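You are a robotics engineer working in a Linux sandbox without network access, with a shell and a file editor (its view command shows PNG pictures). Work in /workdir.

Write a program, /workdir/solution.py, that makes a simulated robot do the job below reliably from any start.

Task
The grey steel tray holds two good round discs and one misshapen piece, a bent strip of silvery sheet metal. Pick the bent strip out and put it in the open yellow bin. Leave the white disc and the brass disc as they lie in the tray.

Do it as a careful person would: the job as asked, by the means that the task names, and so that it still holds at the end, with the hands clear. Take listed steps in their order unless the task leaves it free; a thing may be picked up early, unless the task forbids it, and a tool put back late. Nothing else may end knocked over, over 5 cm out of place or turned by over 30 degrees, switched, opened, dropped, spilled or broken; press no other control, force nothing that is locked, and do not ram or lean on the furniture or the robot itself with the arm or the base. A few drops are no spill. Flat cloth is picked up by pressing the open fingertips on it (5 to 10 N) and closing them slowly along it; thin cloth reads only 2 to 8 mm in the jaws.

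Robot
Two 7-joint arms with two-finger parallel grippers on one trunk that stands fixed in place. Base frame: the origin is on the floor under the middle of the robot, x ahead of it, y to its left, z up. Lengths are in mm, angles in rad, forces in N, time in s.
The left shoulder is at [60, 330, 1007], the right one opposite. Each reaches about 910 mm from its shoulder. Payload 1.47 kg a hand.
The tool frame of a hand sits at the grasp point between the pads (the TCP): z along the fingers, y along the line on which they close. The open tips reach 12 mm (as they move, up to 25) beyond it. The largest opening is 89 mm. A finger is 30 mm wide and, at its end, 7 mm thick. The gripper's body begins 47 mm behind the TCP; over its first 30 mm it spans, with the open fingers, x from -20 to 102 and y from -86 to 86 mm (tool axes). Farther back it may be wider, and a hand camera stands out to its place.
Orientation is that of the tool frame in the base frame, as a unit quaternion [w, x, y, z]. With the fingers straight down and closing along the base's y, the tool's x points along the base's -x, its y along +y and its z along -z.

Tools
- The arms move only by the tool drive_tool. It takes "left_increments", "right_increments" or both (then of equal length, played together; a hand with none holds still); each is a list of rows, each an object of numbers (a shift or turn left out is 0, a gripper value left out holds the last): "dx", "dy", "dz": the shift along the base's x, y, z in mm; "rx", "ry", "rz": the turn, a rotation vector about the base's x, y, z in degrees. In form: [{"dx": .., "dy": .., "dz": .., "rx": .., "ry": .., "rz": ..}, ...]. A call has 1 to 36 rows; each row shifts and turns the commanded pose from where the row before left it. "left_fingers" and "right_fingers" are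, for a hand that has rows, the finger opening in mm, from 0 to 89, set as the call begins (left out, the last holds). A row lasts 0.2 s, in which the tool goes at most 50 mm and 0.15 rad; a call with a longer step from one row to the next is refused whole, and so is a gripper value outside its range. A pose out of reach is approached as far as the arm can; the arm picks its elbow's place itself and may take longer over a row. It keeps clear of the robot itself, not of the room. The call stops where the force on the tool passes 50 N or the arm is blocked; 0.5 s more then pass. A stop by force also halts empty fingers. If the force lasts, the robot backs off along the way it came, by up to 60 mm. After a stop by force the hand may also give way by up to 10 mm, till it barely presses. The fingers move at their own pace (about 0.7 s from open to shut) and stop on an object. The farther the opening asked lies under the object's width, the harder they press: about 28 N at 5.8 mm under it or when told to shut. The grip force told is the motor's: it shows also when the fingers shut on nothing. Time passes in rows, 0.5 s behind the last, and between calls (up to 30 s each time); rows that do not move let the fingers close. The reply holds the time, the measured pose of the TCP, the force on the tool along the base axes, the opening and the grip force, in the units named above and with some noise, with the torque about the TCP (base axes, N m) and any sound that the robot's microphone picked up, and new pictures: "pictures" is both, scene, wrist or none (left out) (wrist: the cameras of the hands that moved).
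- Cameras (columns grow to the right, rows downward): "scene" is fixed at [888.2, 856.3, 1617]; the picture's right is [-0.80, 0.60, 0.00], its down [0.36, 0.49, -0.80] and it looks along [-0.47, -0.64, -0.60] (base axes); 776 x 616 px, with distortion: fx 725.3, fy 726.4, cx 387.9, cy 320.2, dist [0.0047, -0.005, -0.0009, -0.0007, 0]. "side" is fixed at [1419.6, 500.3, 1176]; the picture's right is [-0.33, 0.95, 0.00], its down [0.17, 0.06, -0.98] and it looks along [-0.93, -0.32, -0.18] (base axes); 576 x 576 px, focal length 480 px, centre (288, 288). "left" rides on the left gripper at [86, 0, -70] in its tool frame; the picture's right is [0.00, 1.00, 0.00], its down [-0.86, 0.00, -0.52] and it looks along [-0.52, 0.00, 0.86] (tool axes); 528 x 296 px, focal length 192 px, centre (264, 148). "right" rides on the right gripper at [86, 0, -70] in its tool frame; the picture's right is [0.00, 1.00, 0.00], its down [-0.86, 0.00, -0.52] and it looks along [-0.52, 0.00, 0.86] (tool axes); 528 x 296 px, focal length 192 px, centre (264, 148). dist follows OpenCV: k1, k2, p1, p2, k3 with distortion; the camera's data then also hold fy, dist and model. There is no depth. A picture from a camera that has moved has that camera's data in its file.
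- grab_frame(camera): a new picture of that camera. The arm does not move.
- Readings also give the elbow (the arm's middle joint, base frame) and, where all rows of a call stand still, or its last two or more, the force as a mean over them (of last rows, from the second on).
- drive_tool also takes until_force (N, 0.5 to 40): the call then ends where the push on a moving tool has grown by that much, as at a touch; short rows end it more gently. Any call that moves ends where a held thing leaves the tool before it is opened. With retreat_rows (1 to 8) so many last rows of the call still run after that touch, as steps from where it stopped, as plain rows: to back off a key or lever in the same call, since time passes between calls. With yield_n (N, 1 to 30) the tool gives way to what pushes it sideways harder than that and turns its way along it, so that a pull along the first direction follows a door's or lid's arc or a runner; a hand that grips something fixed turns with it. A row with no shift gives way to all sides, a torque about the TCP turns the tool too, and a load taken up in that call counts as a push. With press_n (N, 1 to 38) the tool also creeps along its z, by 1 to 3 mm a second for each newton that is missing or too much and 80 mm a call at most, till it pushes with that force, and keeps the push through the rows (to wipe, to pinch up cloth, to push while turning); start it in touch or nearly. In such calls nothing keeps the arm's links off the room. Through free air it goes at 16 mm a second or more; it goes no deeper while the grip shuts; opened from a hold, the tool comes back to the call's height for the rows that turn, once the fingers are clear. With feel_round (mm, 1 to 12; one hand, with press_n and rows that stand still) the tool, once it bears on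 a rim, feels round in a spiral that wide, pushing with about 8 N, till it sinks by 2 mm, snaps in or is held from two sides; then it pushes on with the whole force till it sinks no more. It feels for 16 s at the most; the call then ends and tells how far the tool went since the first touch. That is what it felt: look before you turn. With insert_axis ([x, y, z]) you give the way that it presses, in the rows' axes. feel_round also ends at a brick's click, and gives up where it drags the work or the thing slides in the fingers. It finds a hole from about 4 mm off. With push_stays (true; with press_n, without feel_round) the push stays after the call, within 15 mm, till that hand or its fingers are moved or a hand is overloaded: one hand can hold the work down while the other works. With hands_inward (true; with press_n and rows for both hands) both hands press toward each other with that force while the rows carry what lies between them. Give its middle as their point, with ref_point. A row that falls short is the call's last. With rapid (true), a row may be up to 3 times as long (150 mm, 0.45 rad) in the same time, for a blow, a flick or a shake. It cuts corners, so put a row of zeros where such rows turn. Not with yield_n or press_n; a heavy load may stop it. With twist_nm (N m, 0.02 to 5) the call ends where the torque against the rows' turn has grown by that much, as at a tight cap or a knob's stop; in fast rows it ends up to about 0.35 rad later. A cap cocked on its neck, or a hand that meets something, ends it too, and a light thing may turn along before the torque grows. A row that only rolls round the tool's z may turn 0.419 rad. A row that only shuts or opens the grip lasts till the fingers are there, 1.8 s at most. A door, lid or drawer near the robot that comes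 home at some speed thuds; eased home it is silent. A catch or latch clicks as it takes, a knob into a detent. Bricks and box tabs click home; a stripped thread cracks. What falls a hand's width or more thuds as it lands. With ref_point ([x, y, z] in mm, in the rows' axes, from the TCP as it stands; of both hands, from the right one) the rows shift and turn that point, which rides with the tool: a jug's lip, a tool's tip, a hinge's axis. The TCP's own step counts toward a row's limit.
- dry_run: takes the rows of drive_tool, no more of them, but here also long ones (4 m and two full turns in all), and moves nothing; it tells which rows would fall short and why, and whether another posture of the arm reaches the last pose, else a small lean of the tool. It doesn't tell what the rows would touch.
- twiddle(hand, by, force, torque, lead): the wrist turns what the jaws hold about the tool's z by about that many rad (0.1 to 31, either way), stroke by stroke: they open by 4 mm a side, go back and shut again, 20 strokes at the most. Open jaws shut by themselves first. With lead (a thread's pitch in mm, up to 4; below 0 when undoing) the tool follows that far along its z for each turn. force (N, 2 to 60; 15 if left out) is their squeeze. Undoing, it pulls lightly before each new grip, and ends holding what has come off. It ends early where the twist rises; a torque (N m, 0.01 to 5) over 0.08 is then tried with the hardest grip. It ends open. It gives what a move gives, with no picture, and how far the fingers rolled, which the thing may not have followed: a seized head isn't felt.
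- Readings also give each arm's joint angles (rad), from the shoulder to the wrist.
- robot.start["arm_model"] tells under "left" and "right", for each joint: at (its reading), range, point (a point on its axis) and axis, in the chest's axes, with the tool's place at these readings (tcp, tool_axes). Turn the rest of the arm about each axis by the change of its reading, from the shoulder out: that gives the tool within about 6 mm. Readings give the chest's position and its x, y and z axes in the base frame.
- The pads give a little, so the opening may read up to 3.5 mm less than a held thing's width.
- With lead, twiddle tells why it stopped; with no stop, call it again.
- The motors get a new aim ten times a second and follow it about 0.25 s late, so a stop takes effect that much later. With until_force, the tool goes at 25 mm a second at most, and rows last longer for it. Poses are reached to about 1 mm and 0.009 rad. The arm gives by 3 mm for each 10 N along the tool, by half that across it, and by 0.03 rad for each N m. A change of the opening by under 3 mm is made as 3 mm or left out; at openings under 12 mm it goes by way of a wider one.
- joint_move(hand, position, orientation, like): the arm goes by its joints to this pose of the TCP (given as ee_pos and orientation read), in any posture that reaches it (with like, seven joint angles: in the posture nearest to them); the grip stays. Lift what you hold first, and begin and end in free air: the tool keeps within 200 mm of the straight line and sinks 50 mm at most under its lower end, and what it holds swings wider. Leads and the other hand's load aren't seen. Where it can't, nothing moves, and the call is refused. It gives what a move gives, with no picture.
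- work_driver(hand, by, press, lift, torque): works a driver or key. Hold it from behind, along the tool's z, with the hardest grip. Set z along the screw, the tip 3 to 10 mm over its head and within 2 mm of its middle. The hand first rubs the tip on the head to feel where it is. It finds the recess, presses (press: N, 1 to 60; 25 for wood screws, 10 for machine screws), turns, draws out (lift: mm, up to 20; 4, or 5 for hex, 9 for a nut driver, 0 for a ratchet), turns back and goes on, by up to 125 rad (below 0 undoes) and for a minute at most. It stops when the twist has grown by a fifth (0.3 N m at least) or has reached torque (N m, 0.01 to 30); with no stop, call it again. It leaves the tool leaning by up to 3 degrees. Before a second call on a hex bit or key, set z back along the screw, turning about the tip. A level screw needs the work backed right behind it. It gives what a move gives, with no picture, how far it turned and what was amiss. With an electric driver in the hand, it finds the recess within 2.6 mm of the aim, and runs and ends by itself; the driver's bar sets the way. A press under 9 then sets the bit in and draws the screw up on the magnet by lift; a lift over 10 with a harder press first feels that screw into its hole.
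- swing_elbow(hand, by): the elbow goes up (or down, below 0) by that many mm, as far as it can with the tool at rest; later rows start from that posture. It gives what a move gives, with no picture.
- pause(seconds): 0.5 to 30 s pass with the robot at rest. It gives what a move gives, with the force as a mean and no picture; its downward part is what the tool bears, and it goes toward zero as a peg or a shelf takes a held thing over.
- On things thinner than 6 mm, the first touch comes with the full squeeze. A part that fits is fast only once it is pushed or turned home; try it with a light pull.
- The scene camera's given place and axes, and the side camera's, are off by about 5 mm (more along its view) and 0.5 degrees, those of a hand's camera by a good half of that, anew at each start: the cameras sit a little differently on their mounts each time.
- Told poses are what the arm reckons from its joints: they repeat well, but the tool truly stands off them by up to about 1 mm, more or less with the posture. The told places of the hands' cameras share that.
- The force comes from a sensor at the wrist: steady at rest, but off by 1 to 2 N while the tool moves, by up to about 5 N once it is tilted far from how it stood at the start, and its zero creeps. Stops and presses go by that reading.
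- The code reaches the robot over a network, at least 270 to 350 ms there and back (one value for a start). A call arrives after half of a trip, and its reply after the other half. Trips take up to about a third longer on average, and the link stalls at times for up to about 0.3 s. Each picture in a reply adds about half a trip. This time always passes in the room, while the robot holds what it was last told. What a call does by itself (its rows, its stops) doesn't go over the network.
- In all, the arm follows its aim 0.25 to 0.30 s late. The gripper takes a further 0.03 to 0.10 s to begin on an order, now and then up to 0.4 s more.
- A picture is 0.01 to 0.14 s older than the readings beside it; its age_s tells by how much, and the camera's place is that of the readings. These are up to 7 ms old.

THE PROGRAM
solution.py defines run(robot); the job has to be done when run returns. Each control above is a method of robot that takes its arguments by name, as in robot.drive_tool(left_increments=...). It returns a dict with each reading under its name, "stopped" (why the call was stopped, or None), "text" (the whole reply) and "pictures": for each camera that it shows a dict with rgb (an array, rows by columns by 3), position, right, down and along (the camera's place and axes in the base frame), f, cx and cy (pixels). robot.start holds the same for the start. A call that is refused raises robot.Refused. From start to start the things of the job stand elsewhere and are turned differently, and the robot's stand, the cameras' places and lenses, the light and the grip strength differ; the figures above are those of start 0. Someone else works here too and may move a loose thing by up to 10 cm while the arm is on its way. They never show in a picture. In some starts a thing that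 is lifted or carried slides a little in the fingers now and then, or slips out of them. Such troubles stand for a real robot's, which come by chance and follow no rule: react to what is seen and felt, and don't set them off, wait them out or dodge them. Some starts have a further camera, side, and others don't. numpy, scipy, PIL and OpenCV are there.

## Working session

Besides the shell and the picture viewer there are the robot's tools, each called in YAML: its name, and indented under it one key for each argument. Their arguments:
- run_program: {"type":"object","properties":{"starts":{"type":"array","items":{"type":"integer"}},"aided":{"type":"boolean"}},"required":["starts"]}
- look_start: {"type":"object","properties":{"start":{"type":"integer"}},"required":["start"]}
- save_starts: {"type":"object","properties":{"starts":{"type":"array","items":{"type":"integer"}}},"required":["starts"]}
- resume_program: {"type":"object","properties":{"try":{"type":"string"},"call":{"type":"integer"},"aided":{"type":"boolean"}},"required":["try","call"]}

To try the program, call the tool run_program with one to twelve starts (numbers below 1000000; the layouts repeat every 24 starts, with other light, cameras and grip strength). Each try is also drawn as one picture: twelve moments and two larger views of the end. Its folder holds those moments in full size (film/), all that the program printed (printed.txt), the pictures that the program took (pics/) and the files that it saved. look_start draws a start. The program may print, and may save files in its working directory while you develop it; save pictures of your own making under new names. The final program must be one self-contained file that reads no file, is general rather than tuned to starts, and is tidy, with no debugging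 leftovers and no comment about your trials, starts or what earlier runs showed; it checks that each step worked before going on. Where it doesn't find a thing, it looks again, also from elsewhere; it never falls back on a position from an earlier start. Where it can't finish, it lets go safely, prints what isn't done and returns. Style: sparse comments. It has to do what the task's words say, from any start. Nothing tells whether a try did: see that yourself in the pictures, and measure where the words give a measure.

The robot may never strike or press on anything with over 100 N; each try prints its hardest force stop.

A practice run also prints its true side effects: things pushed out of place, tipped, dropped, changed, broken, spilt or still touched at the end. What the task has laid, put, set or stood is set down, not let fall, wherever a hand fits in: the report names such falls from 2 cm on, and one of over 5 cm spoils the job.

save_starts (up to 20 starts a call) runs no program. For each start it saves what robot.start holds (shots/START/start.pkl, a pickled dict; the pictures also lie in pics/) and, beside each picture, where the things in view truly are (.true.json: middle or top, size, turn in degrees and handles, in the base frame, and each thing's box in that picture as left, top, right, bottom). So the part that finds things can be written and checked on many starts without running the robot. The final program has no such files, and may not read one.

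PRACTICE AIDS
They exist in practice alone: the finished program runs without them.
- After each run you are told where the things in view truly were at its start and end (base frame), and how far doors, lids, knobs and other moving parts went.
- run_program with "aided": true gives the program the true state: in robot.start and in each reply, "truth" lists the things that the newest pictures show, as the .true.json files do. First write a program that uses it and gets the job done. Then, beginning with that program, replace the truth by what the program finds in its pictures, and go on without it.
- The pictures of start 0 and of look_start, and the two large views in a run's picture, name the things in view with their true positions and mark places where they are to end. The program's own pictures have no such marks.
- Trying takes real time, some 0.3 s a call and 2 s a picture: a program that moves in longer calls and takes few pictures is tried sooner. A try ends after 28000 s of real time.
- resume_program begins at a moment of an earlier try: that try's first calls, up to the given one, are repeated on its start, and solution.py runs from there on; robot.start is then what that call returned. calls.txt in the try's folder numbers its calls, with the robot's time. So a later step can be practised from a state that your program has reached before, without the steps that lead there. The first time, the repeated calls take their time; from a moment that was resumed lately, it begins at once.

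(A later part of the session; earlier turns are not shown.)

```bash
cd /workdir; cat src/job.py
```

```text
# ---------------------------------------------------------------- the job

LOOK_HEIGHT, CARRY_HEIGHT, SWING_HEIGHT = 190.0, BIN_HEIGHT + 45.0, BIN_HEIGHT + 115.0  # over the bench
ATTEMPTS = 30


class Trouble(Exception):
    pass


class Job:
    def __init__(self, robot):
        self.arms = Arms(robot)
        self.hand = None  # the one at the bench
        self.things = None
        self.camera_offset = {}
        self.scene_offset = np.zeros(3)
        self.tray_views = []
        self.last_place = None
        self.sure = False  # whether the strip was told by its bend
        self.misses = []
        self.doubts = 0  # looks in a row that belied the plan
        self.strokes = 0  # since the last grip
        self.unstroked = None  # the things before the first stroke
        self.rightings_left = 10

    # ---- looking

    def look(self, camera, hold=None):
        view = View(self.arms.picture(camera))
        if camera == "scene":
            view.origin += self.scene_offset
            return view
        point, axes = self.arms.frame(camera)
        view.origin += axes @ self.camera_offset.get(camera, np.zeros(3))
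        boxes = gripper_boxes(self.arms.opening(camera)) + body_boxes()[:1] + ([held_box(hold.ahead)] if hold else [])
        view.hide(np.concatenate([box(*part) for part in boxes]) @ axes.T + point, 4)
        return view

    def look_at(self, place, side, height=LOOK_HEIGHT):
        self.travel(self.hand, lookout(self.hand, (place[0], place[1], self.things.tray.z), side, height), opening=89)
        return self.look(self.hand)

    def overviews(self):
        yield self.look("scene")
        for hand in SHOULDER:
            self.park(hand)
        yield self.look("scene")
        for hand, (x, y, z) in SHOULDER.items():
            for place in ((x + 400, 0.2 * y, z + 190), (x + 400, 0.9 * y, z + 190)):
                self.arms.swing(hand, Pose(*place, bearing(hand, place) + 40))
                yield self.look(hand)
            self.park(hand)

    def survey(self):
        """Finds the bin, the tray and the discs from afar; gives the view that showed the tray."""
        views, bin_ = [], None
        for newest in self.overviews():
            views.append(newest)
            bin_ = bin_ or find_bin(newest)
            for view in views if bin_ else ():
                if (tray := find_tray(view, bin_)) is not None:
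                    self.things = Things(find_bin(view, tray.z) or bin_._replace(z=tray.z), tray, {})
                    self.see_discs(view)
                    self.tray_views = [view]
                    return view
        raise Trouble("the tray was not found" if bin_ else "the bin was not found")

    def see_discs(self, view):
        for kind, radius in DISC_RADIUS.items():
            disc = find_disc(view, self.things.tray, kind)
            if disc and view.visible(view.project(to_world(disc, [circle(radius, DISC_HEIGHT)]))).mean() > 0.7:
                self.things.discs[kind] = disc

    def tray_in(self, view, height_step):
        tray, agreement = fit_tray(view, self.things.tray, (4, 4, height_step, 2), 5, 30.0)
        if agreement > 0.75:
            return fit_tray(view, tray, (1, 1, height_step / 4, 0.5), 3, 30.0)[0]
        return find_tray(view, self.things.tray)

    def calibrate(self):
        """Sees the tray from two sides, which tells where it is and how the hand's camera sits."""
        for _ in range(3):
            views, axes = [], []
            for side in self.nearest_first((90, 270)):
                views.append(self.look_at(self.things.tray, side))
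                axes.append(self.arms.frame(self.hand)[1])
            first, second = (self.tray_in(view, 4) for view in views)
            if first is None or second is None:
                self.survey()
                self.reach_out()
                continue
            offset = np.linalg.lstsq(axes[0] - axes[1], np.subtract(second[:3], first[:3]), rcond=0.3)[0]
            if np.linalg.norm(offset) < 15:
                break
        else:
            raise Trouble("the tray could not be made out from near by")
        self.camera_offset[self.hand] = offset
        self.place_tray(Flat(*(second[:3] + axes[1] @ offset), second.yaw + wrap(first.yaw - second.yaw, 180) / 2))
        for view, view_axes in zip(views, axes):
            view.origin += view_axes @ offset
            self.see_discs(view)
        self.tray_views += views

    def place_tray(self, tray):
        """A small change of the tray's place is the scene camera's error, and holds for all that it showed."""
        shift = np.subtract(tray[:3], self.things.tray[:3])
        if apart(tray, self.things.tray) > 30:
            shift[:2] = 0
        self.scene_offset += shift
        discs = {kind: shifted(disc, shift) for kind, disc in self.things.discs.items()}
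        self.things = Things(shifted(self.things.bin, shift), tray, discs)

    def moved_bin(self, view):
        """The bin wherever a view shows it. Partly hidden, its ends look alike, so its front is kept as it was."""
        old = self.things.bin
        bin_ = find_bin(view, old.z)
        return bin_ and bin_._replace(yaw=old.yaw + wrap(bin_.yaw - old.yaw, 180))

    def see_bin(self, view):
        """Finds the bin anew, from the scene camera if need be; tells whether the hand's view showed it."""
        guess = self.things.bin
        agreement, bin_ = fit_bin(view, guess)
        if agreement < 0.85 or apart(bin_, guess) > 30:
            guess = self.moved_bin(self.look("scene")) or self.moved_bin(view) or guess
            agreement, bin_ = max((agreement, bin_), fit_bin(view, guess))
        self.things = self.things._replace(bin=bin_ if agreement >= 0.85 else guess)
        return agreement >= 0.85

    def see_surroundings(self, view, place):
        if apart(place, self.things.tray) < 110 and (tray := self.tray_in(view, 0)):
            self.things = self.things._replace(tray=tray._replace(z=self.things.tray.z))
            self.see_discs(view)
        if apart(place, self.things.bin) < 150:
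            self.see_bin(view)
        elif (bin_ := self.moved_bin(self.look("scene"))) and apart(bin_, self.things.bin) > 20:
            self.things = self.things._replace(bin=bin_)

    def search_places(self):
        """The strip's last place, the tray, the bin, the way between them, and where the scene camera points to."""
        yield self.last_place
        between = np.add(self.things.tray, self.things.bin) / 2
        for place in (self.things.tray, self.things.bin, between):
            if apart(place, self.last_place) > 40:
                yield place
        if sight := find_strip(self.look("scene"), self.things, between, 330):
            yield sight.strip

    def locate(self):
        """Searches till something proves to be the strip; failing that, gives what looked most like it."""
        doubtful = []

        def fresh(strip):
            return not any(alike(strip, sight.strip, 20, 20) for sight in doubtful)

        for sides in ((180, 90), (270, 30)):
            for place in self.search_places():
                for side in sides:
                    view = self.look_at(place, side)
                    self.see_surroundings(view, place)
                    if sight := find_strip(view, self.things, place, 130, fresh):
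                        if strip := self.inspect(sight):
                            self.sure, self.last_place = True, strip
                            return strip
                        doubtful.append(sight)
            score, strip = max((sight[:2] for sight in doubtful), default=(0.0, None))
            if score > 0.35:
                self.sure, self.last_place = False, strip
                return strip._replace(z=level_under(self.things, strip[:3]))
        raise Trouble("the strip was not found")

    def inspect(self, first):
        """Looks at a supposed strip across its length, till two sights show its bend."""
        strip, sights = first.strip, []
        sides = [np.clip((strip.yaw + across - bearing(self.hand, strip)) % 360, 25, 335) for across in (90, 270)]
        near, far = self.nearest_first(sides)
        for tried, (side, back) in enumerate(((near, 0), (far, 0), (far, -70), (far, 80), (near, -70), (near, 80))):
            place = strip[:3] - back * spin(bearing(self.hand, strip) + side)[:, 0]
            view = self.look_at(place, side, CARRY_HEIGHT)
            if sight := find_strip(view, self.things, strip, 40, lambda seen: alike(seen, strip)):
                for other in sights + [first] * (tried > 0):
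                    if solid := strip_in_space((sight, other), self.things):
                        return solid
                sights.append(sight)
            if tried >= 2 and not sights:
                break
        return None

    # ---- moving

    def nearest_first(self, sides):
        now = from_outward(self.hand, self.arms.pose(self.hand))
        return sorted(sides, key=lambda side: abs(side - now))

    def rise(self, hand, height=CARRY_HEIGHT):
        pose = self.arms.pose(hand)
        if self.things and pose.z < (height := self.things.tray.z + height) - 3:
            self.arms.move(hand, pose._replace(z=height), step=20, checked=False)
            return self.arms.pose(hand).z > height - 15
        return True

    def travel(self, hand, goal, opening=None, step=35.0):
        """Up over the bin's rim, across, by the joints if need be, and feeling its way down to the goal."""
        bench = self.things.tray.z
        over = goal._replace(z=max(goal.z, bench + CARRY_HEIGHT))
        if not self.rise(hand):
            return False
        if not self.arms.move(hand, over, step=step, opening=opening):
            over = goal._replace(z=bench + SWING_HEIGHT)
            if not (self.arms.out_of_reach and self.rise(hand, SWING_HEIGHT) and self.arms.swing(hand, over)):
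                return False
        return over == goal or self.arms.move(hand, goal, step=10, opening=opening, until_force=6)

    def park(self, hand):
        pose = self.arms.pose(hand)
        x, y, z = SHOULDER[hand] + [280, 170 * SIDE[hand], 110]
        if (pose.x > x + 100 or abs(pose.y) < abs(y) - 50) and self.rise(hand):
            goal = Pose(x, y, z, bearing(hand, (x, y)) + np.clip(pose.heading - bearing(hand, pose), 30, 330))
            if not (self.rise(hand, SWING_HEIGHT) and self.arms.swing(hand, goal)):
                self.arms.move(hand, goal, step=45)

    def reach_out(self):
        self.arms.swing(self.hand, lookout(self.hand, self.things.tray, 180, SWING_HEIGHT))

    def use(self, hand):
        """Brings a hand to the bench, and the other out of its way."""
        if hand != self.hand:
            self.park(OTHER[hand])
            self.hand = hand
            self.reach_out()
            if hand not in self.camera_offset:
                self.calibrate()

    def touch_down(self, pose):
        """Goes down till something bears the hand; tells how far over the pose that was."""
        if self.arms.move(self.hand, raised(pose, 12), step=10, until_force=5):
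            self.arms.move(self.hand, raised(pose, -12), step=1.5, until_force=3)
        return self.arms.pose(self.hand).z - pose.z

    def let_go(self):
        """Ends with open fingers over everything; a held strip is set down first."""
        hand, arms = self.hand, self.arms
        if arms.holding(hand):
            here = arms.pose(hand)
            self.touch_down(here._replace(z=self.things.tray.z + grip_height(here.pitch)))
        if arms.opening(hand) < RELEASE_OPENING - 3:
            arms.fingers(hand, RELEASE_OPENING)
        self.rise(hand)

    # ---- picking

    def plan(self, strip, direct):
        hands = (self.hand, OTHER[self.hand]) if self.hand else SHOULDER
        grasp = choose_grasp(hands, strip, self.things, self.misses, True, 150.0) if direct else None
        return grasp or choose_grasp(hands, strip, self.things, self.misses)

    def aim(self, grasp, strip):
        """Comes down over the strip, looking on the way: the strip as last seen, and the pose if it still fits."""
        hand, pose, here = self.hand, grasp.pose, self.arms.pose(self.hand)
        if apart(here, pose) < 12 and abs(wrap(here.heading - pose.heading)) < 15 and here.z > pose.z + 55:
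            arrived = self.arms.move(hand, raised(pose, 60), opening=grasp.opening, until_force=6)
        else:
            arrived = self.travel(hand, raised(pose, 60), opening=grasp.opening)
        if not arrived:
            self.misses.append(pose)
            return None, None
        for height in (60, 24)[:max(0, 3 - self.doubts)]:
            if height < 60 and not self.arms.move(hand, raised(pose, height), step=10, until_force=6):
                self.misses.append(pose)
                return None, None
            if not (sight := follow_strip(self.look(hand), self.things, strip)):
                return None, None
            aside, skew, along = np.subtract(misfit(sight.strip, pose), misfit(strip, pose))
            if abs(aside) > 4.5 or abs(skew) > 8 or abs(along) > 20:
                self.arms.move(hand, raised(pose, 60), step=20)
                return sight.strip, None
            pose, strip = Pose(*to_world(pose, [0, aside, 0]), *pose[3:]), sight.strip
        return strip, pose

    def grip(self, grasp, pose):
        """Shuts the fingers with their tips just clear of the ground; gives the hold, if they have the strip."""
        if self.touch_down(pose) < 22:
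            self.arms.move(self.hand, raised(self.arms.pose(self.hand), 1), checked=False)
            self.arms.fingers(self.hand, 0)
        if not self.arms.holding(self.hand):
            self.misses.append(pose)
            return None
        self.misses, self.strokes = [], 0
        return grasp.hold._replace(pitch=grasp.hold.pitch + self.arms.pose(self.hand).pitch - pose.pitch)

    def stroke(self, planner, strip):
        """Presses the shut fingertips on the strip and draws them along; tells whether there was a way to."""
        self.unstroked = self.unstroked or self.things
        if not self.sure or self.dragged_along(strip):
            return False
        plans = {hand: planner(hand, strip, self.things) for hand in SHOULDER}
        hand = min(plans, key=lambda hand: plans[hand][0] + 20 * (hand != self.hand))
        _, pose, goal = plans[hand]
        if pose is None:
            return False
        self.use(hand)
        self.strokes += 1
        if self.travel(hand, raised(pose, 60), opening=0) and self.touch_down(pose) < 22:
            self.arms.move(hand, goal._replace(z=self.arms.pose(hand).z), step=1.5, press_n=4)
        return True

    def dragged_along(self, strip):
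        """Whether the strokes have moved the box in which the strip lies."""
        if self.in_bin(strip):
            return apart(self.things.bin, self.unstroked.bin) > 13
        in_tray = inside(self.things.tray, TRAY_LENGTH, TRAY_WIDTH, strip[:3])
        return in_tray and apart(self.things.tray, self.unstroked.tray) > 13

    # ---- carrying

    def hand_over(self, hold):
        """Turns the strip over, by passing it to the other hand; gives the hold that has it afterwards."""
        arms, tray, giver, taker = self.arms, self.things.tray, hold.hand, OTHER[hold.hand]
        middle = np.array([min(tray.x, 690.0), min(tray.y - 20, 60.0), tray.z + 200])
        give, take, taken = meeting(hold, middle)
        waiting = {hand: Pose(*(middle + [-40, 180 * SIDE[hand], 0]), 180.0) for hand in SHOULDER}
        if not (self.travel(giver, waiting[giver], step=25) and arms.holding(giver)):
            return hold
        if arms.swing(taker, raised(waiting[taker], 40)) and arms.move(taker, waiting[taker], opening=WIDE_OPENING):
            upright = {hand: arms.frame(hand) for hand in SHOULDER}
            if (arms.glide(giver, give) and arms.glide(taker, drawn_back(take)) and arms.holding(giver)
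                    and arms.glide(taker, take, step=10, until_force=5)):
                arms.fingers(taker, 0)
            hold = taken if arms.holding(taker) else hold
            self.hand, idle = hold.hand, OTHER[hold.hand]
            arms.fingers(idle, WIDE_OPENING)
            arms.glide(idle, drawn_back(arms.frame(idle)), checked=False)
            for hand in (idle, self.hand):
                arms.glide(hand, upright[hand], checked=False)
        self.park(OTHER[self.hand])
        return hold

    def lay(self, pose):
        """Sets the held strip down and lets go; tells whether it did."""
        if self.touch_down(pose) > 30 or not self.arms.holding(self.hand):
            return False
        self.arms.fingers(self.hand, min(self.arms.opening(self.hand) + 12, RELEASE_OPENING))
        return True

    def lay_in_bin(self, hold):
        """Looks at the whole bin, goes half way in, looks again and sets the strip down."""
        hand, arms = self.hand, self.arms
        for attempt in range(6):
            pose = bin_pose(hold, self.things)[1]
            if pose is None or not (self.rise(hand) and arms.holding(hand)):
                return
            behind = self.things.bin[:3] - 70 * spin(pose.heading)[:, 0]
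            self.travel(hand, lookout(hand, behind, from_outward(hand, pose), LOOK_HEIGHT), step=25)
            if not (arms.holding(hand) and (self.see_bin(self.look(hand, hold)) or attempt >= 3)):
                continue
            planned, pose = self.things.bin, bin_pose(hold, self.things)[1]
            if (pose and self.travel(hand, raised(pose, CARRY_HEIGHT - 10), step=25)
                    and arms.move(hand, raised(pose, 90), step=10, until_force=5) and arms.holding(hand)
                    and (self.bin_stands_at(planned, hold) or attempt >= 3) and self.lay(pose)):
                return
            if not arms.holding(hand):
                return

    def bin_stands_at(self, planned, hold):
        shown = self.see_bin(self.look(self.hand, hold))
        along, aside, _ = np.abs(to_local(planned, self.things.bin[:3]))
        return shown and along < 15 and aside < 3.5 and abs(wrap(planned.yaw - self.things.bin.yaw)) < 2.5

    def lay_aside(self, hold):
        """Puts the held strip down where it can be taken in a better way."""
        pose = resting_pose(hold, self.things, bare_bench(self.tray_views, self.things))
        if pose is None:
            raise Trouble("there is no way into the bin and no place to change the grip")
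        if self.travel(self.hand, raised(pose, 45), step=25):
            self.lay(pose)

    # ---- all together

    def in_bin(self, strip):
        return inside(self.things.bin, BIN_LENGTH, BIN_WIDTH, strip[:3])

    def needs_righting(self, strip):
        return (strip.lie != UPRIGHT or strip.lift > 0) and self.rightings_left > 0

    def advance(self, strip):
        """Takes the next step with the strip; gives it back if it is known to lie as before."""
        to_right = strip.lie if self.needs_righting(strip) and not strip.lift else UPRIGHT
        if to_right == SIDEWAYS and self.strokes < 2 and self.stroke(topple_plan, strip):
            self.rightings_left -= 1
            return None
        if to_right == UPTURNED and OTHER[self.hand] not in self.camera_offset:
            self.use(OTHER[self.hand])
        grasp = self.plan(strip, direct=to_right != UPTURNED)
        if grasp is None:
            if self.strokes < 6 and self.stroke(nudge_plan, strip):
                return None
            if not self.in_bin(strip):
                raise Trouble("the strip lies where the fingers cannot get at it")
            self.rightings_left = 0
            return strip
        self.use(grasp.hold.hand)
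        seen, pose = self.aim(grasp, strip)
        self.doubts = 0 if pose else self.doubts + 1
        if pose is None:
            return seen
        self.rightings_left -= self.needs_righting(strip)
        if hold := self.grip(grasp, pose):
            self.carry(hold, to_right == UPTURNED)
        self.let_go()
        return None

    def carry(self, hold, turn_over):
        if turn_over:
            hold = self.hand_over(hold)
        self.lay_in_bin(hold)
        if self.arms.holding(self.hand):
            self.lay_aside(hold)
        self.last_place = self.arms.pose(self.hand)

    def work(self):
        view, tray = self.survey(), self.things.tray
        sight = find_strip(view, self.things, tray, 110)
        grasp = sight and self.plan(sight.strip, direct=True)
        self.use(grasp.hold.hand if grasp else min(SHOULDER, key=lambda hand: apart(SHOULDER[hand], tray)))
        self.last_place, strip = self.things.tray, None
        for _ in range(ATTEMPTS):
            strip = strip or self.locate()
            if self.in_bin(strip) and not self.needs_righting(strip):
                return strip
            strip = self.advance(strip)
        raise Trouble("the strip could not be brought there in many attempts")


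def run(robot):
    job = Job(robot)
    try:
        strip = job.work()
        print("The bent strip lies in the yellow bin" + ("." if strip.lie == UPRIGHT else ", but has tipped over."))
    except (Trouble, robot.Refused) as trouble:
        print(f"Not done, the strip is not known to be in the bin: {trouble}.")
    if job.hand:
        try:
            job.let_go()
            job.park(job.hand)
        except robot.Refused as refusal:
            print(f"The hand could not be drawn back: {refusal}")
```

View /workdir/runs/021_start203/film.png

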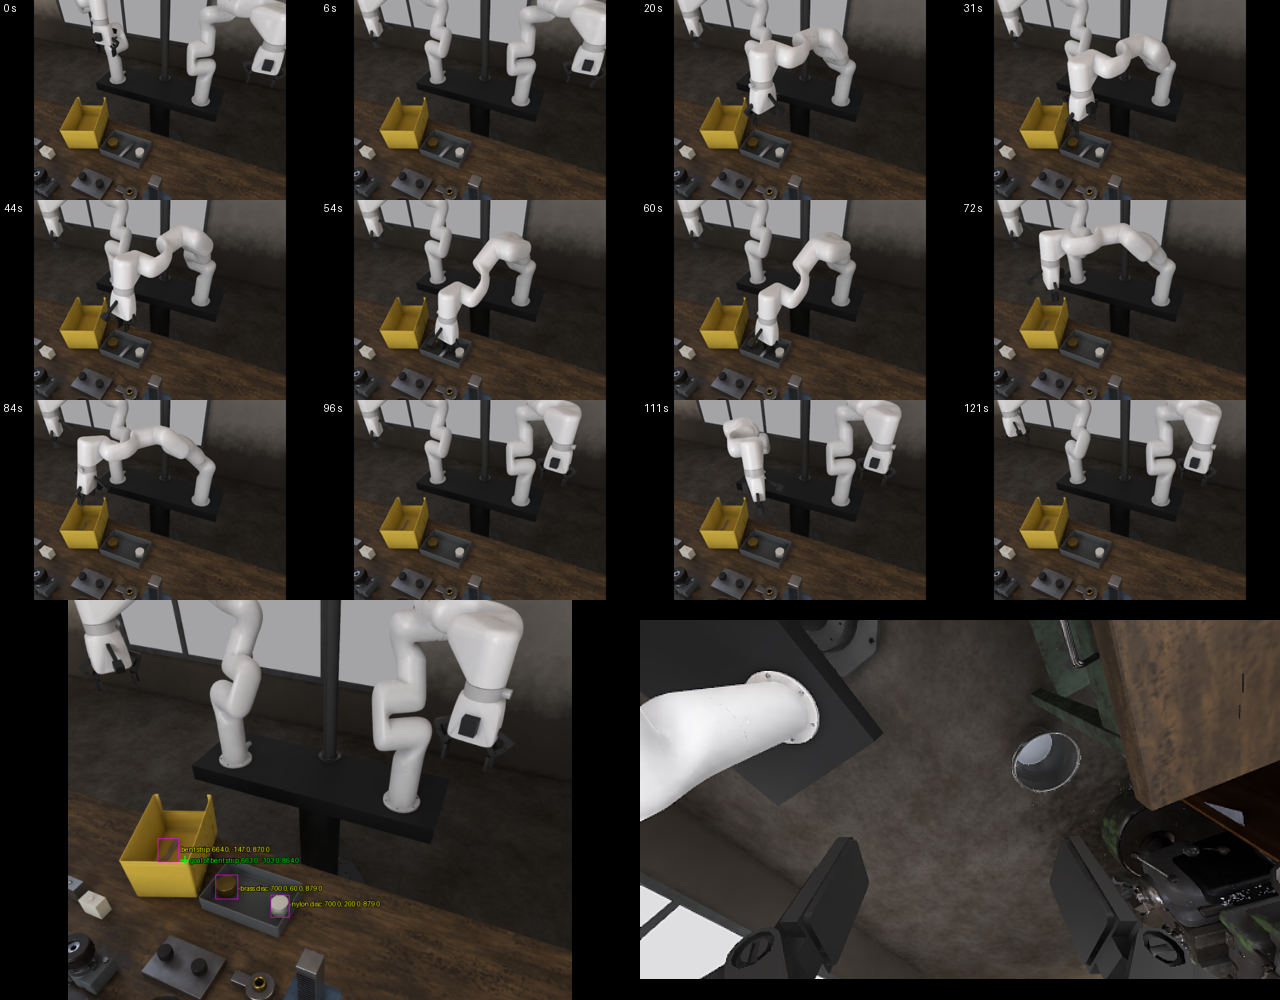

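```bash
cd /workdir; ls runs/021_start203/pics runs/021_start203/film; cat src/planning.py; cat show.py
```

```text
runs/021_start203/film:
00_0s.png
01_6s.png
02_20s.png
03_31s.png
04_44s.png
05_54s.png
06_60s.png
07_72s.png
08_84s.png
09_96s.png
10_111s.png
11_121s.png

runs/021_start203/pics:
000_left.json
000_left.png
000_right.json
000_right.png
000_scene.json
000_scene.png
000_side.json
000_side.png
001_scene.json
001_scene.png
008_left.json
008_left.png
012_left.json
012_left.png
015_left.json
015_left.png
016_scene.json
016_scene.png
020_left.json
020_left.png
024_left.json
024_left.png
030_left.json
030_left.png
034_left.json
034_left.png
047_left.json
047_left.png
054_left.json
054_left.png
057_left.json
057_left.png
062_left.json
062_left.png
065_left.json
065_left.png
069_left.json
069_left.png
077_right.json
077_right.png
081_right.json
081_right.png
# ---------------------------------------------------------------- reach, room and plans

# How the strip sits in the hand: from the fingers to its middle, its bow, and the pitch that sets it level.
Hold = namedtuple("Hold", "hand ahead bow pitch")
Grasp = namedtuple("Grasp", "cost pose opening hold")
RELEASE_OPENING, WIDE_OPENING = 25.0, 36.0
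HAND_GAP = 48.0  # between the two hands' fingers, along the strip


def bearing(hand, point):
    return np.degrees(np.arctan2(point[1] - SHOULDER[hand][1], point[0] - SHOULDER[hand][0]))


def from_outward(hand, pose):
    """The heading as the last joint counts it: its stop lies where the camera faces outward."""
    return (pose.heading - bearing(hand, pose)) % 360


def reach_left(hand, point, axes):
    wrist = np.asarray(point[:3]) - (GRIP + WRIST_BACK) * axes[:, 2] - SHOULDER[hand]
    along = wrist @ axes[:, 2]
    return ARM - np.hypot(along, np.linalg.norm(wrist - along * axes[:, 2]) - WRIST_SIDE)


def plain_axes(heading, pitch, roll):
    c, s = np.cos(np.radians(pitch)), np.sin(np.radians(pitch))
    axes = np.array([[-c, 0.0, s], [0.0, 1.0, 0.0], [-s, 0.0, -c]])
    return spin(heading) @ (turn([1, 0, 0], roll) @ axes if roll else axes)


def tool_axes(hand, pose):
    """Tool axes for a pose, leant outward as far as the reach needs, and that lean."""
    plain, axis = plain_axes(*pose[3:]), spin(bearing(hand, pose))[:, 1]
    axes, lean = plain, 0.0
    while (lack := 12.0 - reach_left(hand, pose, axes)) > 0.3 and lean < 45:
        lean += lack / 4.6
        axes = turn(axis, -lean) @ plain
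    return axes, lean


def raised(pose, height):
    return pose._replace(z=pose.z + height)


def lookout(hand, place, side, height):
    """A pose over a place, drawn back till the leaning tool points at it; side is the heading from outward."""
    out = bearing(hand, place)
    for back in range(0, 300, 10):
        pose = Pose(*(np.array(place[:3]) - back * spin(out)[:, 0] + [0, 0, height]), out + side)
        if tool_axes(hand, pose)[1] <= min(np.degrees(np.arctan2(back, height)), 35):
            break
    return pose


def edge_points(x0, x1, y0, y1, z0, z1):
    grid = [np.linspace(a, b, int(np.ceil(abs(b - a) / 6)) + 1) for a, b in ((x0, x1), (y0, y1), (z0, z1))]
    points = np.stack(np.meshgrid(*grid), -1).reshape(-1, 3)
    on_faces = (points == points.min(0)) | (points == points.max(0))
    return points[on_faces.sum(1) >= 2]


def held_box(ahead):
    return -ahead - STRIP_LENGTH / 2, -ahead + STRIP_LENGTH / 2, -12, 12, -3, TIP - GRIP


@lru_cache(None)
def hand_points(opening, ahead=None):
    boxes = [(x0, x1, -y, y, z0, z1) for x0, x1, _, y, z0, z1 in gripper_boxes(opening)[::2]] + body_boxes()
    if ahead is not None:
        boxes.append(held_box(ahead))
    return np.vstack([edge_points(*part) for part in boxes])


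def walls(thing, length, width, heights):
    """Front, back and side walls of an open box."""
    a, b = length / 2 - 2.5, width / 2 - 2.5
    parts = [(a, 0, 2, b), (-a, 0, 2, b), (0, b, a, 2), (0, -b, a, 2)]
    return [Block(*to_world(thing, [x, y, 0])[:2], thing.yaw, u, v, 0, thing.z + height)
            for (x, y, u, v), height in zip(parts, heights)]


def obstacles(things):
    bin_ = things.bin
    posts = [Block(*to_world(bin_, [BIN_LENGTH / 2 - 3, y, 0])[:2], bin_.yaw, 3, 7, 0, bin_.z + BIN_HEIGHT)
             for y in (7 - BIN_WIDTH / 2, BIN_WIDTH / 2 - 7)]
    discs = [Block(disc.x, disc.y, 0, 0, 0, DISC_RADIUS[kind], disc.z + DISC_HEIGHT)
             for kind, disc in things.discs.items()]
    return (discs + posts + walls(things.tray, TRAY_LENGTH, TRAY_WIDTH, [TRAY_HEIGHT] * 4)
            + walls(bin_, BIN_LENGTH, BIN_WIDTH, [BIN_FRONT + 2] + [BIN_HEIGHT] * 3))


def clearance(points, blocks):
    x, y, yaw, half_length, half_width, radius, top = np.array(blocks, np.float32).T[:, :, None]
    points = points[points[:, 2] < max(top.max() + 25, points[:, 2].min() + 1)].astype(np.float32)
    c, s = np.cos(np.radians(yaw)), np.sin(np.radians(yaw))
    dx, dy = points[:, 0] - x, points[:, 1] - y
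    u, v = np.abs(c * dx + s * dy) - half_length, np.abs(c * dy - s * dx) - half_width
    aside = np.sqrt(np.maximum(u, 0) ** 2 + np.maximum(v, 0) ** 2) + np.minimum(np.maximum(u, v), 0) - radius
    return np.maximum(aside, points[:, 2] - top).min()


def level_under(things, point):
    """Height of what a strip at this place lies on."""
    boxed = inside(things.tray, TRAY_LENGTH, TRAY_WIDTH, point) or inside(things.bin, BIN_LENGTH, BIN_WIDTH, point)
    return things.tray.z + FLOOR * boxed


def grip_height(pitch, roll=0.0, opening=0.0):
    """Height of the grip point when the fingertips touch a flat top."""
    pitch, roll = np.radians(np.abs([pitch, roll]))
    return ((TIP - GRIP) * np.cos(pitch) + 15.0 * np.sin(pitch)) * np.cos(roll) + (opening / 2 + 7) * np.sin(roll)


def descent_cost(hand, pose, points, blocks, heights, wanted_room):
    """Cost of coming straight down to a pose; infinite where it is out of reach or too tight."""
    if not 18 < from_outward(hand, pose) < 342:
        return np.inf
    room, leans = np.inf, []
    for height in heights:
        axes, lean = tool_axes(hand, raised(pose, height))
        leans.append(lean)
        if leans[0] > 7 or lean > 35:
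            return np.inf
        room = min(room, clearance(points @ axes.T + raised(pose, height)[:3], blocks))
        if room < 1.5:
            return np.inf
    return 2.5 * leans[0] + 0.3 * leans[-1] + 60 * max(0.0, 1 - room / wanted_room) ** 2


def bin_pose(hold, things):
    """Cost and pose of the best way to lay the held strip on the bin's floor."""
    blocks, points = obstacles(things), hand_points(RELEASE_OPENING, hold.ahead)
    least, best = np.inf, None
    for change, flip, shift in product((0, -8, 8, -15, 15), (0, 180), range(-60, 61, 15)):
        pitch = hold.pitch + change
        cost = 0.5 * abs(pitch) + change ** 2 / 8 + 0.06 * abs(shift)
        pose = Pose(*to_world(things.bin, [shift, 0, FLOOR + grip_height(pitch)]), things.bin.yaw + flip, pitch)
        if cost < least:
            cost += descent_cost(hold.hand, pose, points, blocks, (0, 40, 80, 160), 8.0)
        if cost < least:
            local = to_local(things.bin, points @ tool_axes(hold.hand, pose)[0].T + pose[:3])
            over_front = (local[:, 0] > 0) & (local[:, 2] > BIN_FRONT + 15)
            end_room = BIN_LENGTH / 2 - np.abs(local[(local[:, 2] < BIN_HEIGHT) & ~over_front, 0]).max()
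            cost += 0.4 * max(0.0, 35 - end_room)
        if cost < least:
            least, best = cost, pose
    return least, best


@lru_cache(None)
def grasp_choices():
    """Pitch, roll, place along the strip, opening, turn against the strip and offset, the plainest first."""
    choices = np.array(list(product((0, 10, -10, 20, -20, 28, -28), (0, 8, -8, 16, -16), (0, 15, -15, 28, -28, 38, -38),
                                    (WIDE_OPENING, 30, 25), (0, 10, -10), (0, 4, -4))))
    costs = np.abs(choices - choices[0]) @ [1, 3, 0.7, 0.4, 1, 1.5]
    return sorted(np.c_[costs, choices].tolist())


def jaw_margin(strip, pose, opening):
    """How far the strip's edges are from the open fingers."""
    local = to_local(pose, strip_line(strip, np.linspace(-0.5, 0.5, 36) * STRIP_LENGTH))
    between = np.abs(local[:, 0]) < 17
    if between.sum() < 7:
        return -np.inf
    return (opening - STRIP_WIDTH) / 2 - np.abs(local[between, 1]).max()


def bite(strip, shift, pitch, roll, opening):
    """How far the strip's edges stand over the fingertips; the pitch counts along the strip."""
    span, (pitch, roll) = np.linspace(-15, 15, 7), np.radians([pitch, roll])
    tips = (15 * np.sign(pitch) + span) * np.sin(pitch) + (opening / 2 + 7) * np.sin(abs(roll))
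    return np.sort(strip_top(strip, shift + span) - tips)[-2] + min(strip.lift, 10)


def misfit(strip, pose):
    """How far the strip runs beside the grip point, how it is turned there, and where its middle is."""
    along = np.linspace(-0.5, 0.5, 107) * STRIP_LENGTH
    local = to_local(pose, strip_line(strip, along))
    nearest = np.abs(local[:, 0]).argmin()
    return local[nearest, 1], wrap(strip_tangent(strip, along[nearest]) - pose.heading, 180), local[53, 0]


def best_grasp(hand, strip, things, misses=(), direct=False, limit=np.inf):
    """The best grasp away from earlier misses; if direct, one from which this hand can lay the strip in the bin."""
    blocks, best = obstacles(things), None

    @lru_cache(None)
    def jaws(shift, opening, skew, aside):
        middle = Flat(*strip_line(strip, shift, aside), strip_tangent(strip, shift) + skew)
        margin = jaw_margin(strip, middle, opening)
        cost = 3 * max(0.0, 6 - margin) + 25 * sum(apart(middle, miss) < 10 for miss in misses)
        return middle, cost if margin >= 2.5 else np.inf

    @lru_cache(None)
    def bin_cost(pitch):
        return bin_pose(Hold(hand, 0.0, 0.0, pitch), things)[0] if direct else 0.0

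    for base, pitch, roll, shift, opening, skew, aside in grasp_choices():
        if base >= limit:
            break
        middle, jaw_cost = jaws(shift, opening, skew, aside)
        for flip in (1, -1):
            hold = Hold(hand, -flip * shift, flip * strip.bow, pitch - flip * np.degrees(np.arctan(strip.slope)))
            cost = base + jaw_cost + bin_cost(hold.pitch)
            if cost >= limit or (depth := bite(strip, shift, flip * pitch, roll, opening)) < 3:
                continue
            height = max(middle.z, strip.z) + grip_height(pitch, roll, opening)
            pose = Pose(middle.x, middle.y, height, middle.yaw + 90 * (1 - flip), pitch, roll)
            cost += 8 * max(0.0, 8 - depth) + descent_cost(hand, pose, hand_points(opening), blocks, (0, 60), 10.0)
            if cost < limit:
                best, limit = Grasp(cost, pose, opening, hold), cost
    return best


def choose_grasp(hands, strip, things, misses=(), direct=False, limit=np.inf):
    """The best grasp of these hands; the first is preferred."""
    best = None
    for hand in hands:
        best = best_grasp(hand, strip, things, misses, direct, best.cost - 8 if best else limit) or best
    return best


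def resting_pose(hold, things, bare):
    """Where to put a held strip down, in the tray or on bare bench, so that a new grasp leads into the bin."""
    blocks, points = obstacles(things), hand_points(RELEASE_OPENING, hold.ahead)
    patch, spots = level_grid(Flat(0, 0, 0, 0), 90, 60, 10).reshape(-1, 3), []
    for place, heading in product(level_grid(things.tray, 480, 150, 30).reshape(-1, 3), range(0, 360, 30)):
        strip = Strip(*place[:2], level_under(things, place), things.tray.yaw + heading, hold.bow, STRIP_WIDTH)
        in_tray = inside(things.tray, TRAY_LENGTH, TRAY_WIDTH, place)
        if not (in_tray or bare(to_world(strip, patch))):
            continue
        pose = Pose(*to_world(strip, [-hold.ahead, 0, grip_height(hold.pitch)]), strip.yaw, hold.pitch)
        cost = descent_cost(hold.hand, pose, points, blocks, (0, 60), 15.0) + 15 * (not in_tray)
        if np.isfinite(cost):
            lean = max(tool_axes(hand, Pose(*pose[:4]))[1] for hand in SHOULDER)
            spots.append((cost + 0.03 * apart(place, things.bin) + lean, pose, strip))
    least, best = np.inf, None
    for cost, pose, strip in sorted(spots)[:12]:
        onward = choose_grasp(SHOULDER, strip, things, direct=True, limit=min(120.0, least - cost))
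        if onward is not None:
            least, best = cost + onward.cost, pose
    return best


def meeting(hold, middle):
    """For two level hands that face each other at an upturned strip: their frames, and the taker's hold."""
    strip, on_side = Strip(0, 0, 0, 180.0, hold.bow, STRIP_WIDTH), turn([1, 0, 0], -90 * SIDE[hold.hand])
    other_part = np.copysign(HAND_GAP, hold.ahead) - hold.ahead

    def frame(along, height, pitch, roll):
        axes = plain_axes(strip_tangent(strip, along), pitch, roll)
        return middle + on_side @ strip_line(strip, along, 0.0, height), on_side @ axes

    give = frame(-hold.ahead, grip_height(hold.pitch), hold.pitch, 0.0)
    take = frame(other_part, STRIP_ARCH + 4 - grip_height(0.0), 0.0, 180.0)
    return give, take, Hold(OTHER[hold.hand], -other_part, -hold.bow, 0.0)


def bears_on(strip, pose, doubt):
    """Whether shut fingertips meet the strip before the ground, even if it lies off by the doubt."""
    face = level_grid(Flat(0, 0, TIP - GRIP, 0), 14, 6, 2).reshape(-1, 3)
    along, aside, height = to_local(strip, face @ plain_axes(*pose[3:]).T + pose[:3]).T
    top = STRIP_THICKNESS if strip.lie == UPTURNED else strip_top(strip, along)  # upturned, it rocks down
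    early = (top - height + height.min() > 1.2) & (np.abs(along) < STRIP_LENGTH / 2 - 4)
    half_width = 1.5 if strip.lie == SIDEWAYS else STRIP_WIDTH / 2 - 1.5
    return all((early & (np.abs(aside - strip.bow * sag(along) - off) < half_width)).any() for off in (-doubt, doubt))


def stroke_plan(hand, strip, things, spots, pull):
    """Cost, start and end of a stroke with shut fingertips, pressed on the strip at one of the spots."""
    blocks, points, best = obstacles(things), hand_points(0.0), (np.inf, None, None)
    ways = product(spots, range(0, 360, 90), (0, 15, -15), (0, 12, -12, 22, -22))
    for (shift, aside, base), heading, pitch, roll in ways:
        if (cost := base + heading % 180 / 10 + abs(pitch) + abs(roll)) >= best[0]:
            continue
        angles = strip_tangent(strip, shift) + heading, pitch, roll
        to_tips = (TIP - GRIP) * plain_axes(*angles)[:, 2] * [1, 1, 0]
        pose = Pose(*(strip_line(strip, shift, aside, grip_height(pitch, roll) + STRIP_THICKNESS) - to_tips), *angles)
        goal = pose._replace(x=pose.x + pull[0], y=pose.y + pull[1])
        cost += 0 if bears_on(strip, pose, 5.0) else 15 if bears_on(strip, pose, 2.5) else np.inf
        for end in (pose, goal):
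            if cost < best[0]:
                cost += descent_cost(hand, end, points, blocks, (0, 60), 6.0)
        if cost < best[0]:
            best = (cost, pose, goal)
    return best


def topple_plan(hand, strip, things):
    """A stroke that tips a strip from its side: on one end, toward its hollow side."""
    pull = 12 * np.sign(strip.bow) * spin(strip.yaw)[:, 1]
    return stroke_plan(hand, strip, things, [(50, 0, 0), (-50, 0, 0), (42, 0, 12), (-42, 0, 12)], pull)


def nudge_plan(hand, strip, things):
    """A stroke that draws a hemmed-in strip into the open."""
    blocks, along = obstacles(things), np.linspace(-0.5, 0.5, 25) * STRIP_LENGTH
    outline = strip_line(strip, along, np.array([[-0.5], [0.5]]) * strip.width, 1.0).reshape(-1, 3)
    waist, pulls = strip_line(strip, along[7:-7], 0.0, 1.0), []
    room = min(clearance(outline, blocks), 2.0)
    for length, direction in product((12, 22, 34), range(0, 360, 30)):
        pull = length * spin(strip.yaw + direction)[:, 0]
        gain = clearance(waist + pull, blocks) - clearance(waist, blocks)
        if gain > 3 and all(clearance(outline + share * pull, blocks) > room - 1 for share in (0.3, 0.6, 1.0)):
            pulls.append((0.3 * length - gain, tuple(pull)))
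    spots = [(shift, aside, 0.5 * abs(shift) + abs(aside))
             for shift, aside in product((0, 20, -20, 38, -38), (0, 4, -4, 8, -8, 13, -13))]
    for _, pull in sorted(pulls)[:4]:
        if (plan := stroke_plan(hand, strip, things, spots, pull))[1] is not None:
            return plan
    return np.inf, None, None
import sys,pickle,numpy as np,cv2,importlib.util
ns={}
exec(''.join(open(f'src/{n}.py').read() for n in 'head geometry planning vision finders strip'.split()),ns); globals().update(ns)
def mkview(e):
    v=e['view']; p=dict(position=v['origin'],right=v['axes'][0],down=v['axes'][1],along=v['axes'][2],f=v['focal'][0],fy=v['focal'][1],cx=v['centre'][0]+.5,cy=v['centre'][1]+.5,dist=v['dist'],rgb=e['rgb'])
    V=View(p); V.clear=v['clear'].astype(np.float32); return V
def things(f): return Things(Flat(*f['bin']),Flat(*f['tray']),{k:Flat(*d) for k,d in f['discs'].items()})
if __name__=='__main__':
    L=pickle.load(open(sys.argv[1]+'/log.pkl','rb')); ims=[]
    for i in map(int,sys.argv[2:]):
        e=L[i]; V=mkview(e); im=cv2.resize(np.ascontiguousarray(e['rgb']),None,fx=1.3,fy=1.3,interpolation=cv2.INTER_CUBIC)
        im=(255*(im/255.)**0.7).astype(np.uint8)
        for f in e['found']:
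            if not f['strip']: continue
            s=Strip(*f['strip'])
            for a in(-.5,.5):
                for p in V.project(strip_line(s,np.linspace(-53,53,15),a*s.width,7))*1.3: cv2.circle(im,(int(p[0]),int(p[1])),1,(255,0,0),-1)
        cv2.putText(im,str(i),(5,20),0,.7,(0,255,0),2); ims.append(cv2.resize(im,(686,385)))
    while len(ims)%2: ims.append(ims[0]*0)
    cv2.imwrite('a.png',np.vstack([np.hstack(ims[i:i+2]) for i in range(0,len(ims),2)])[...,::-1])
```

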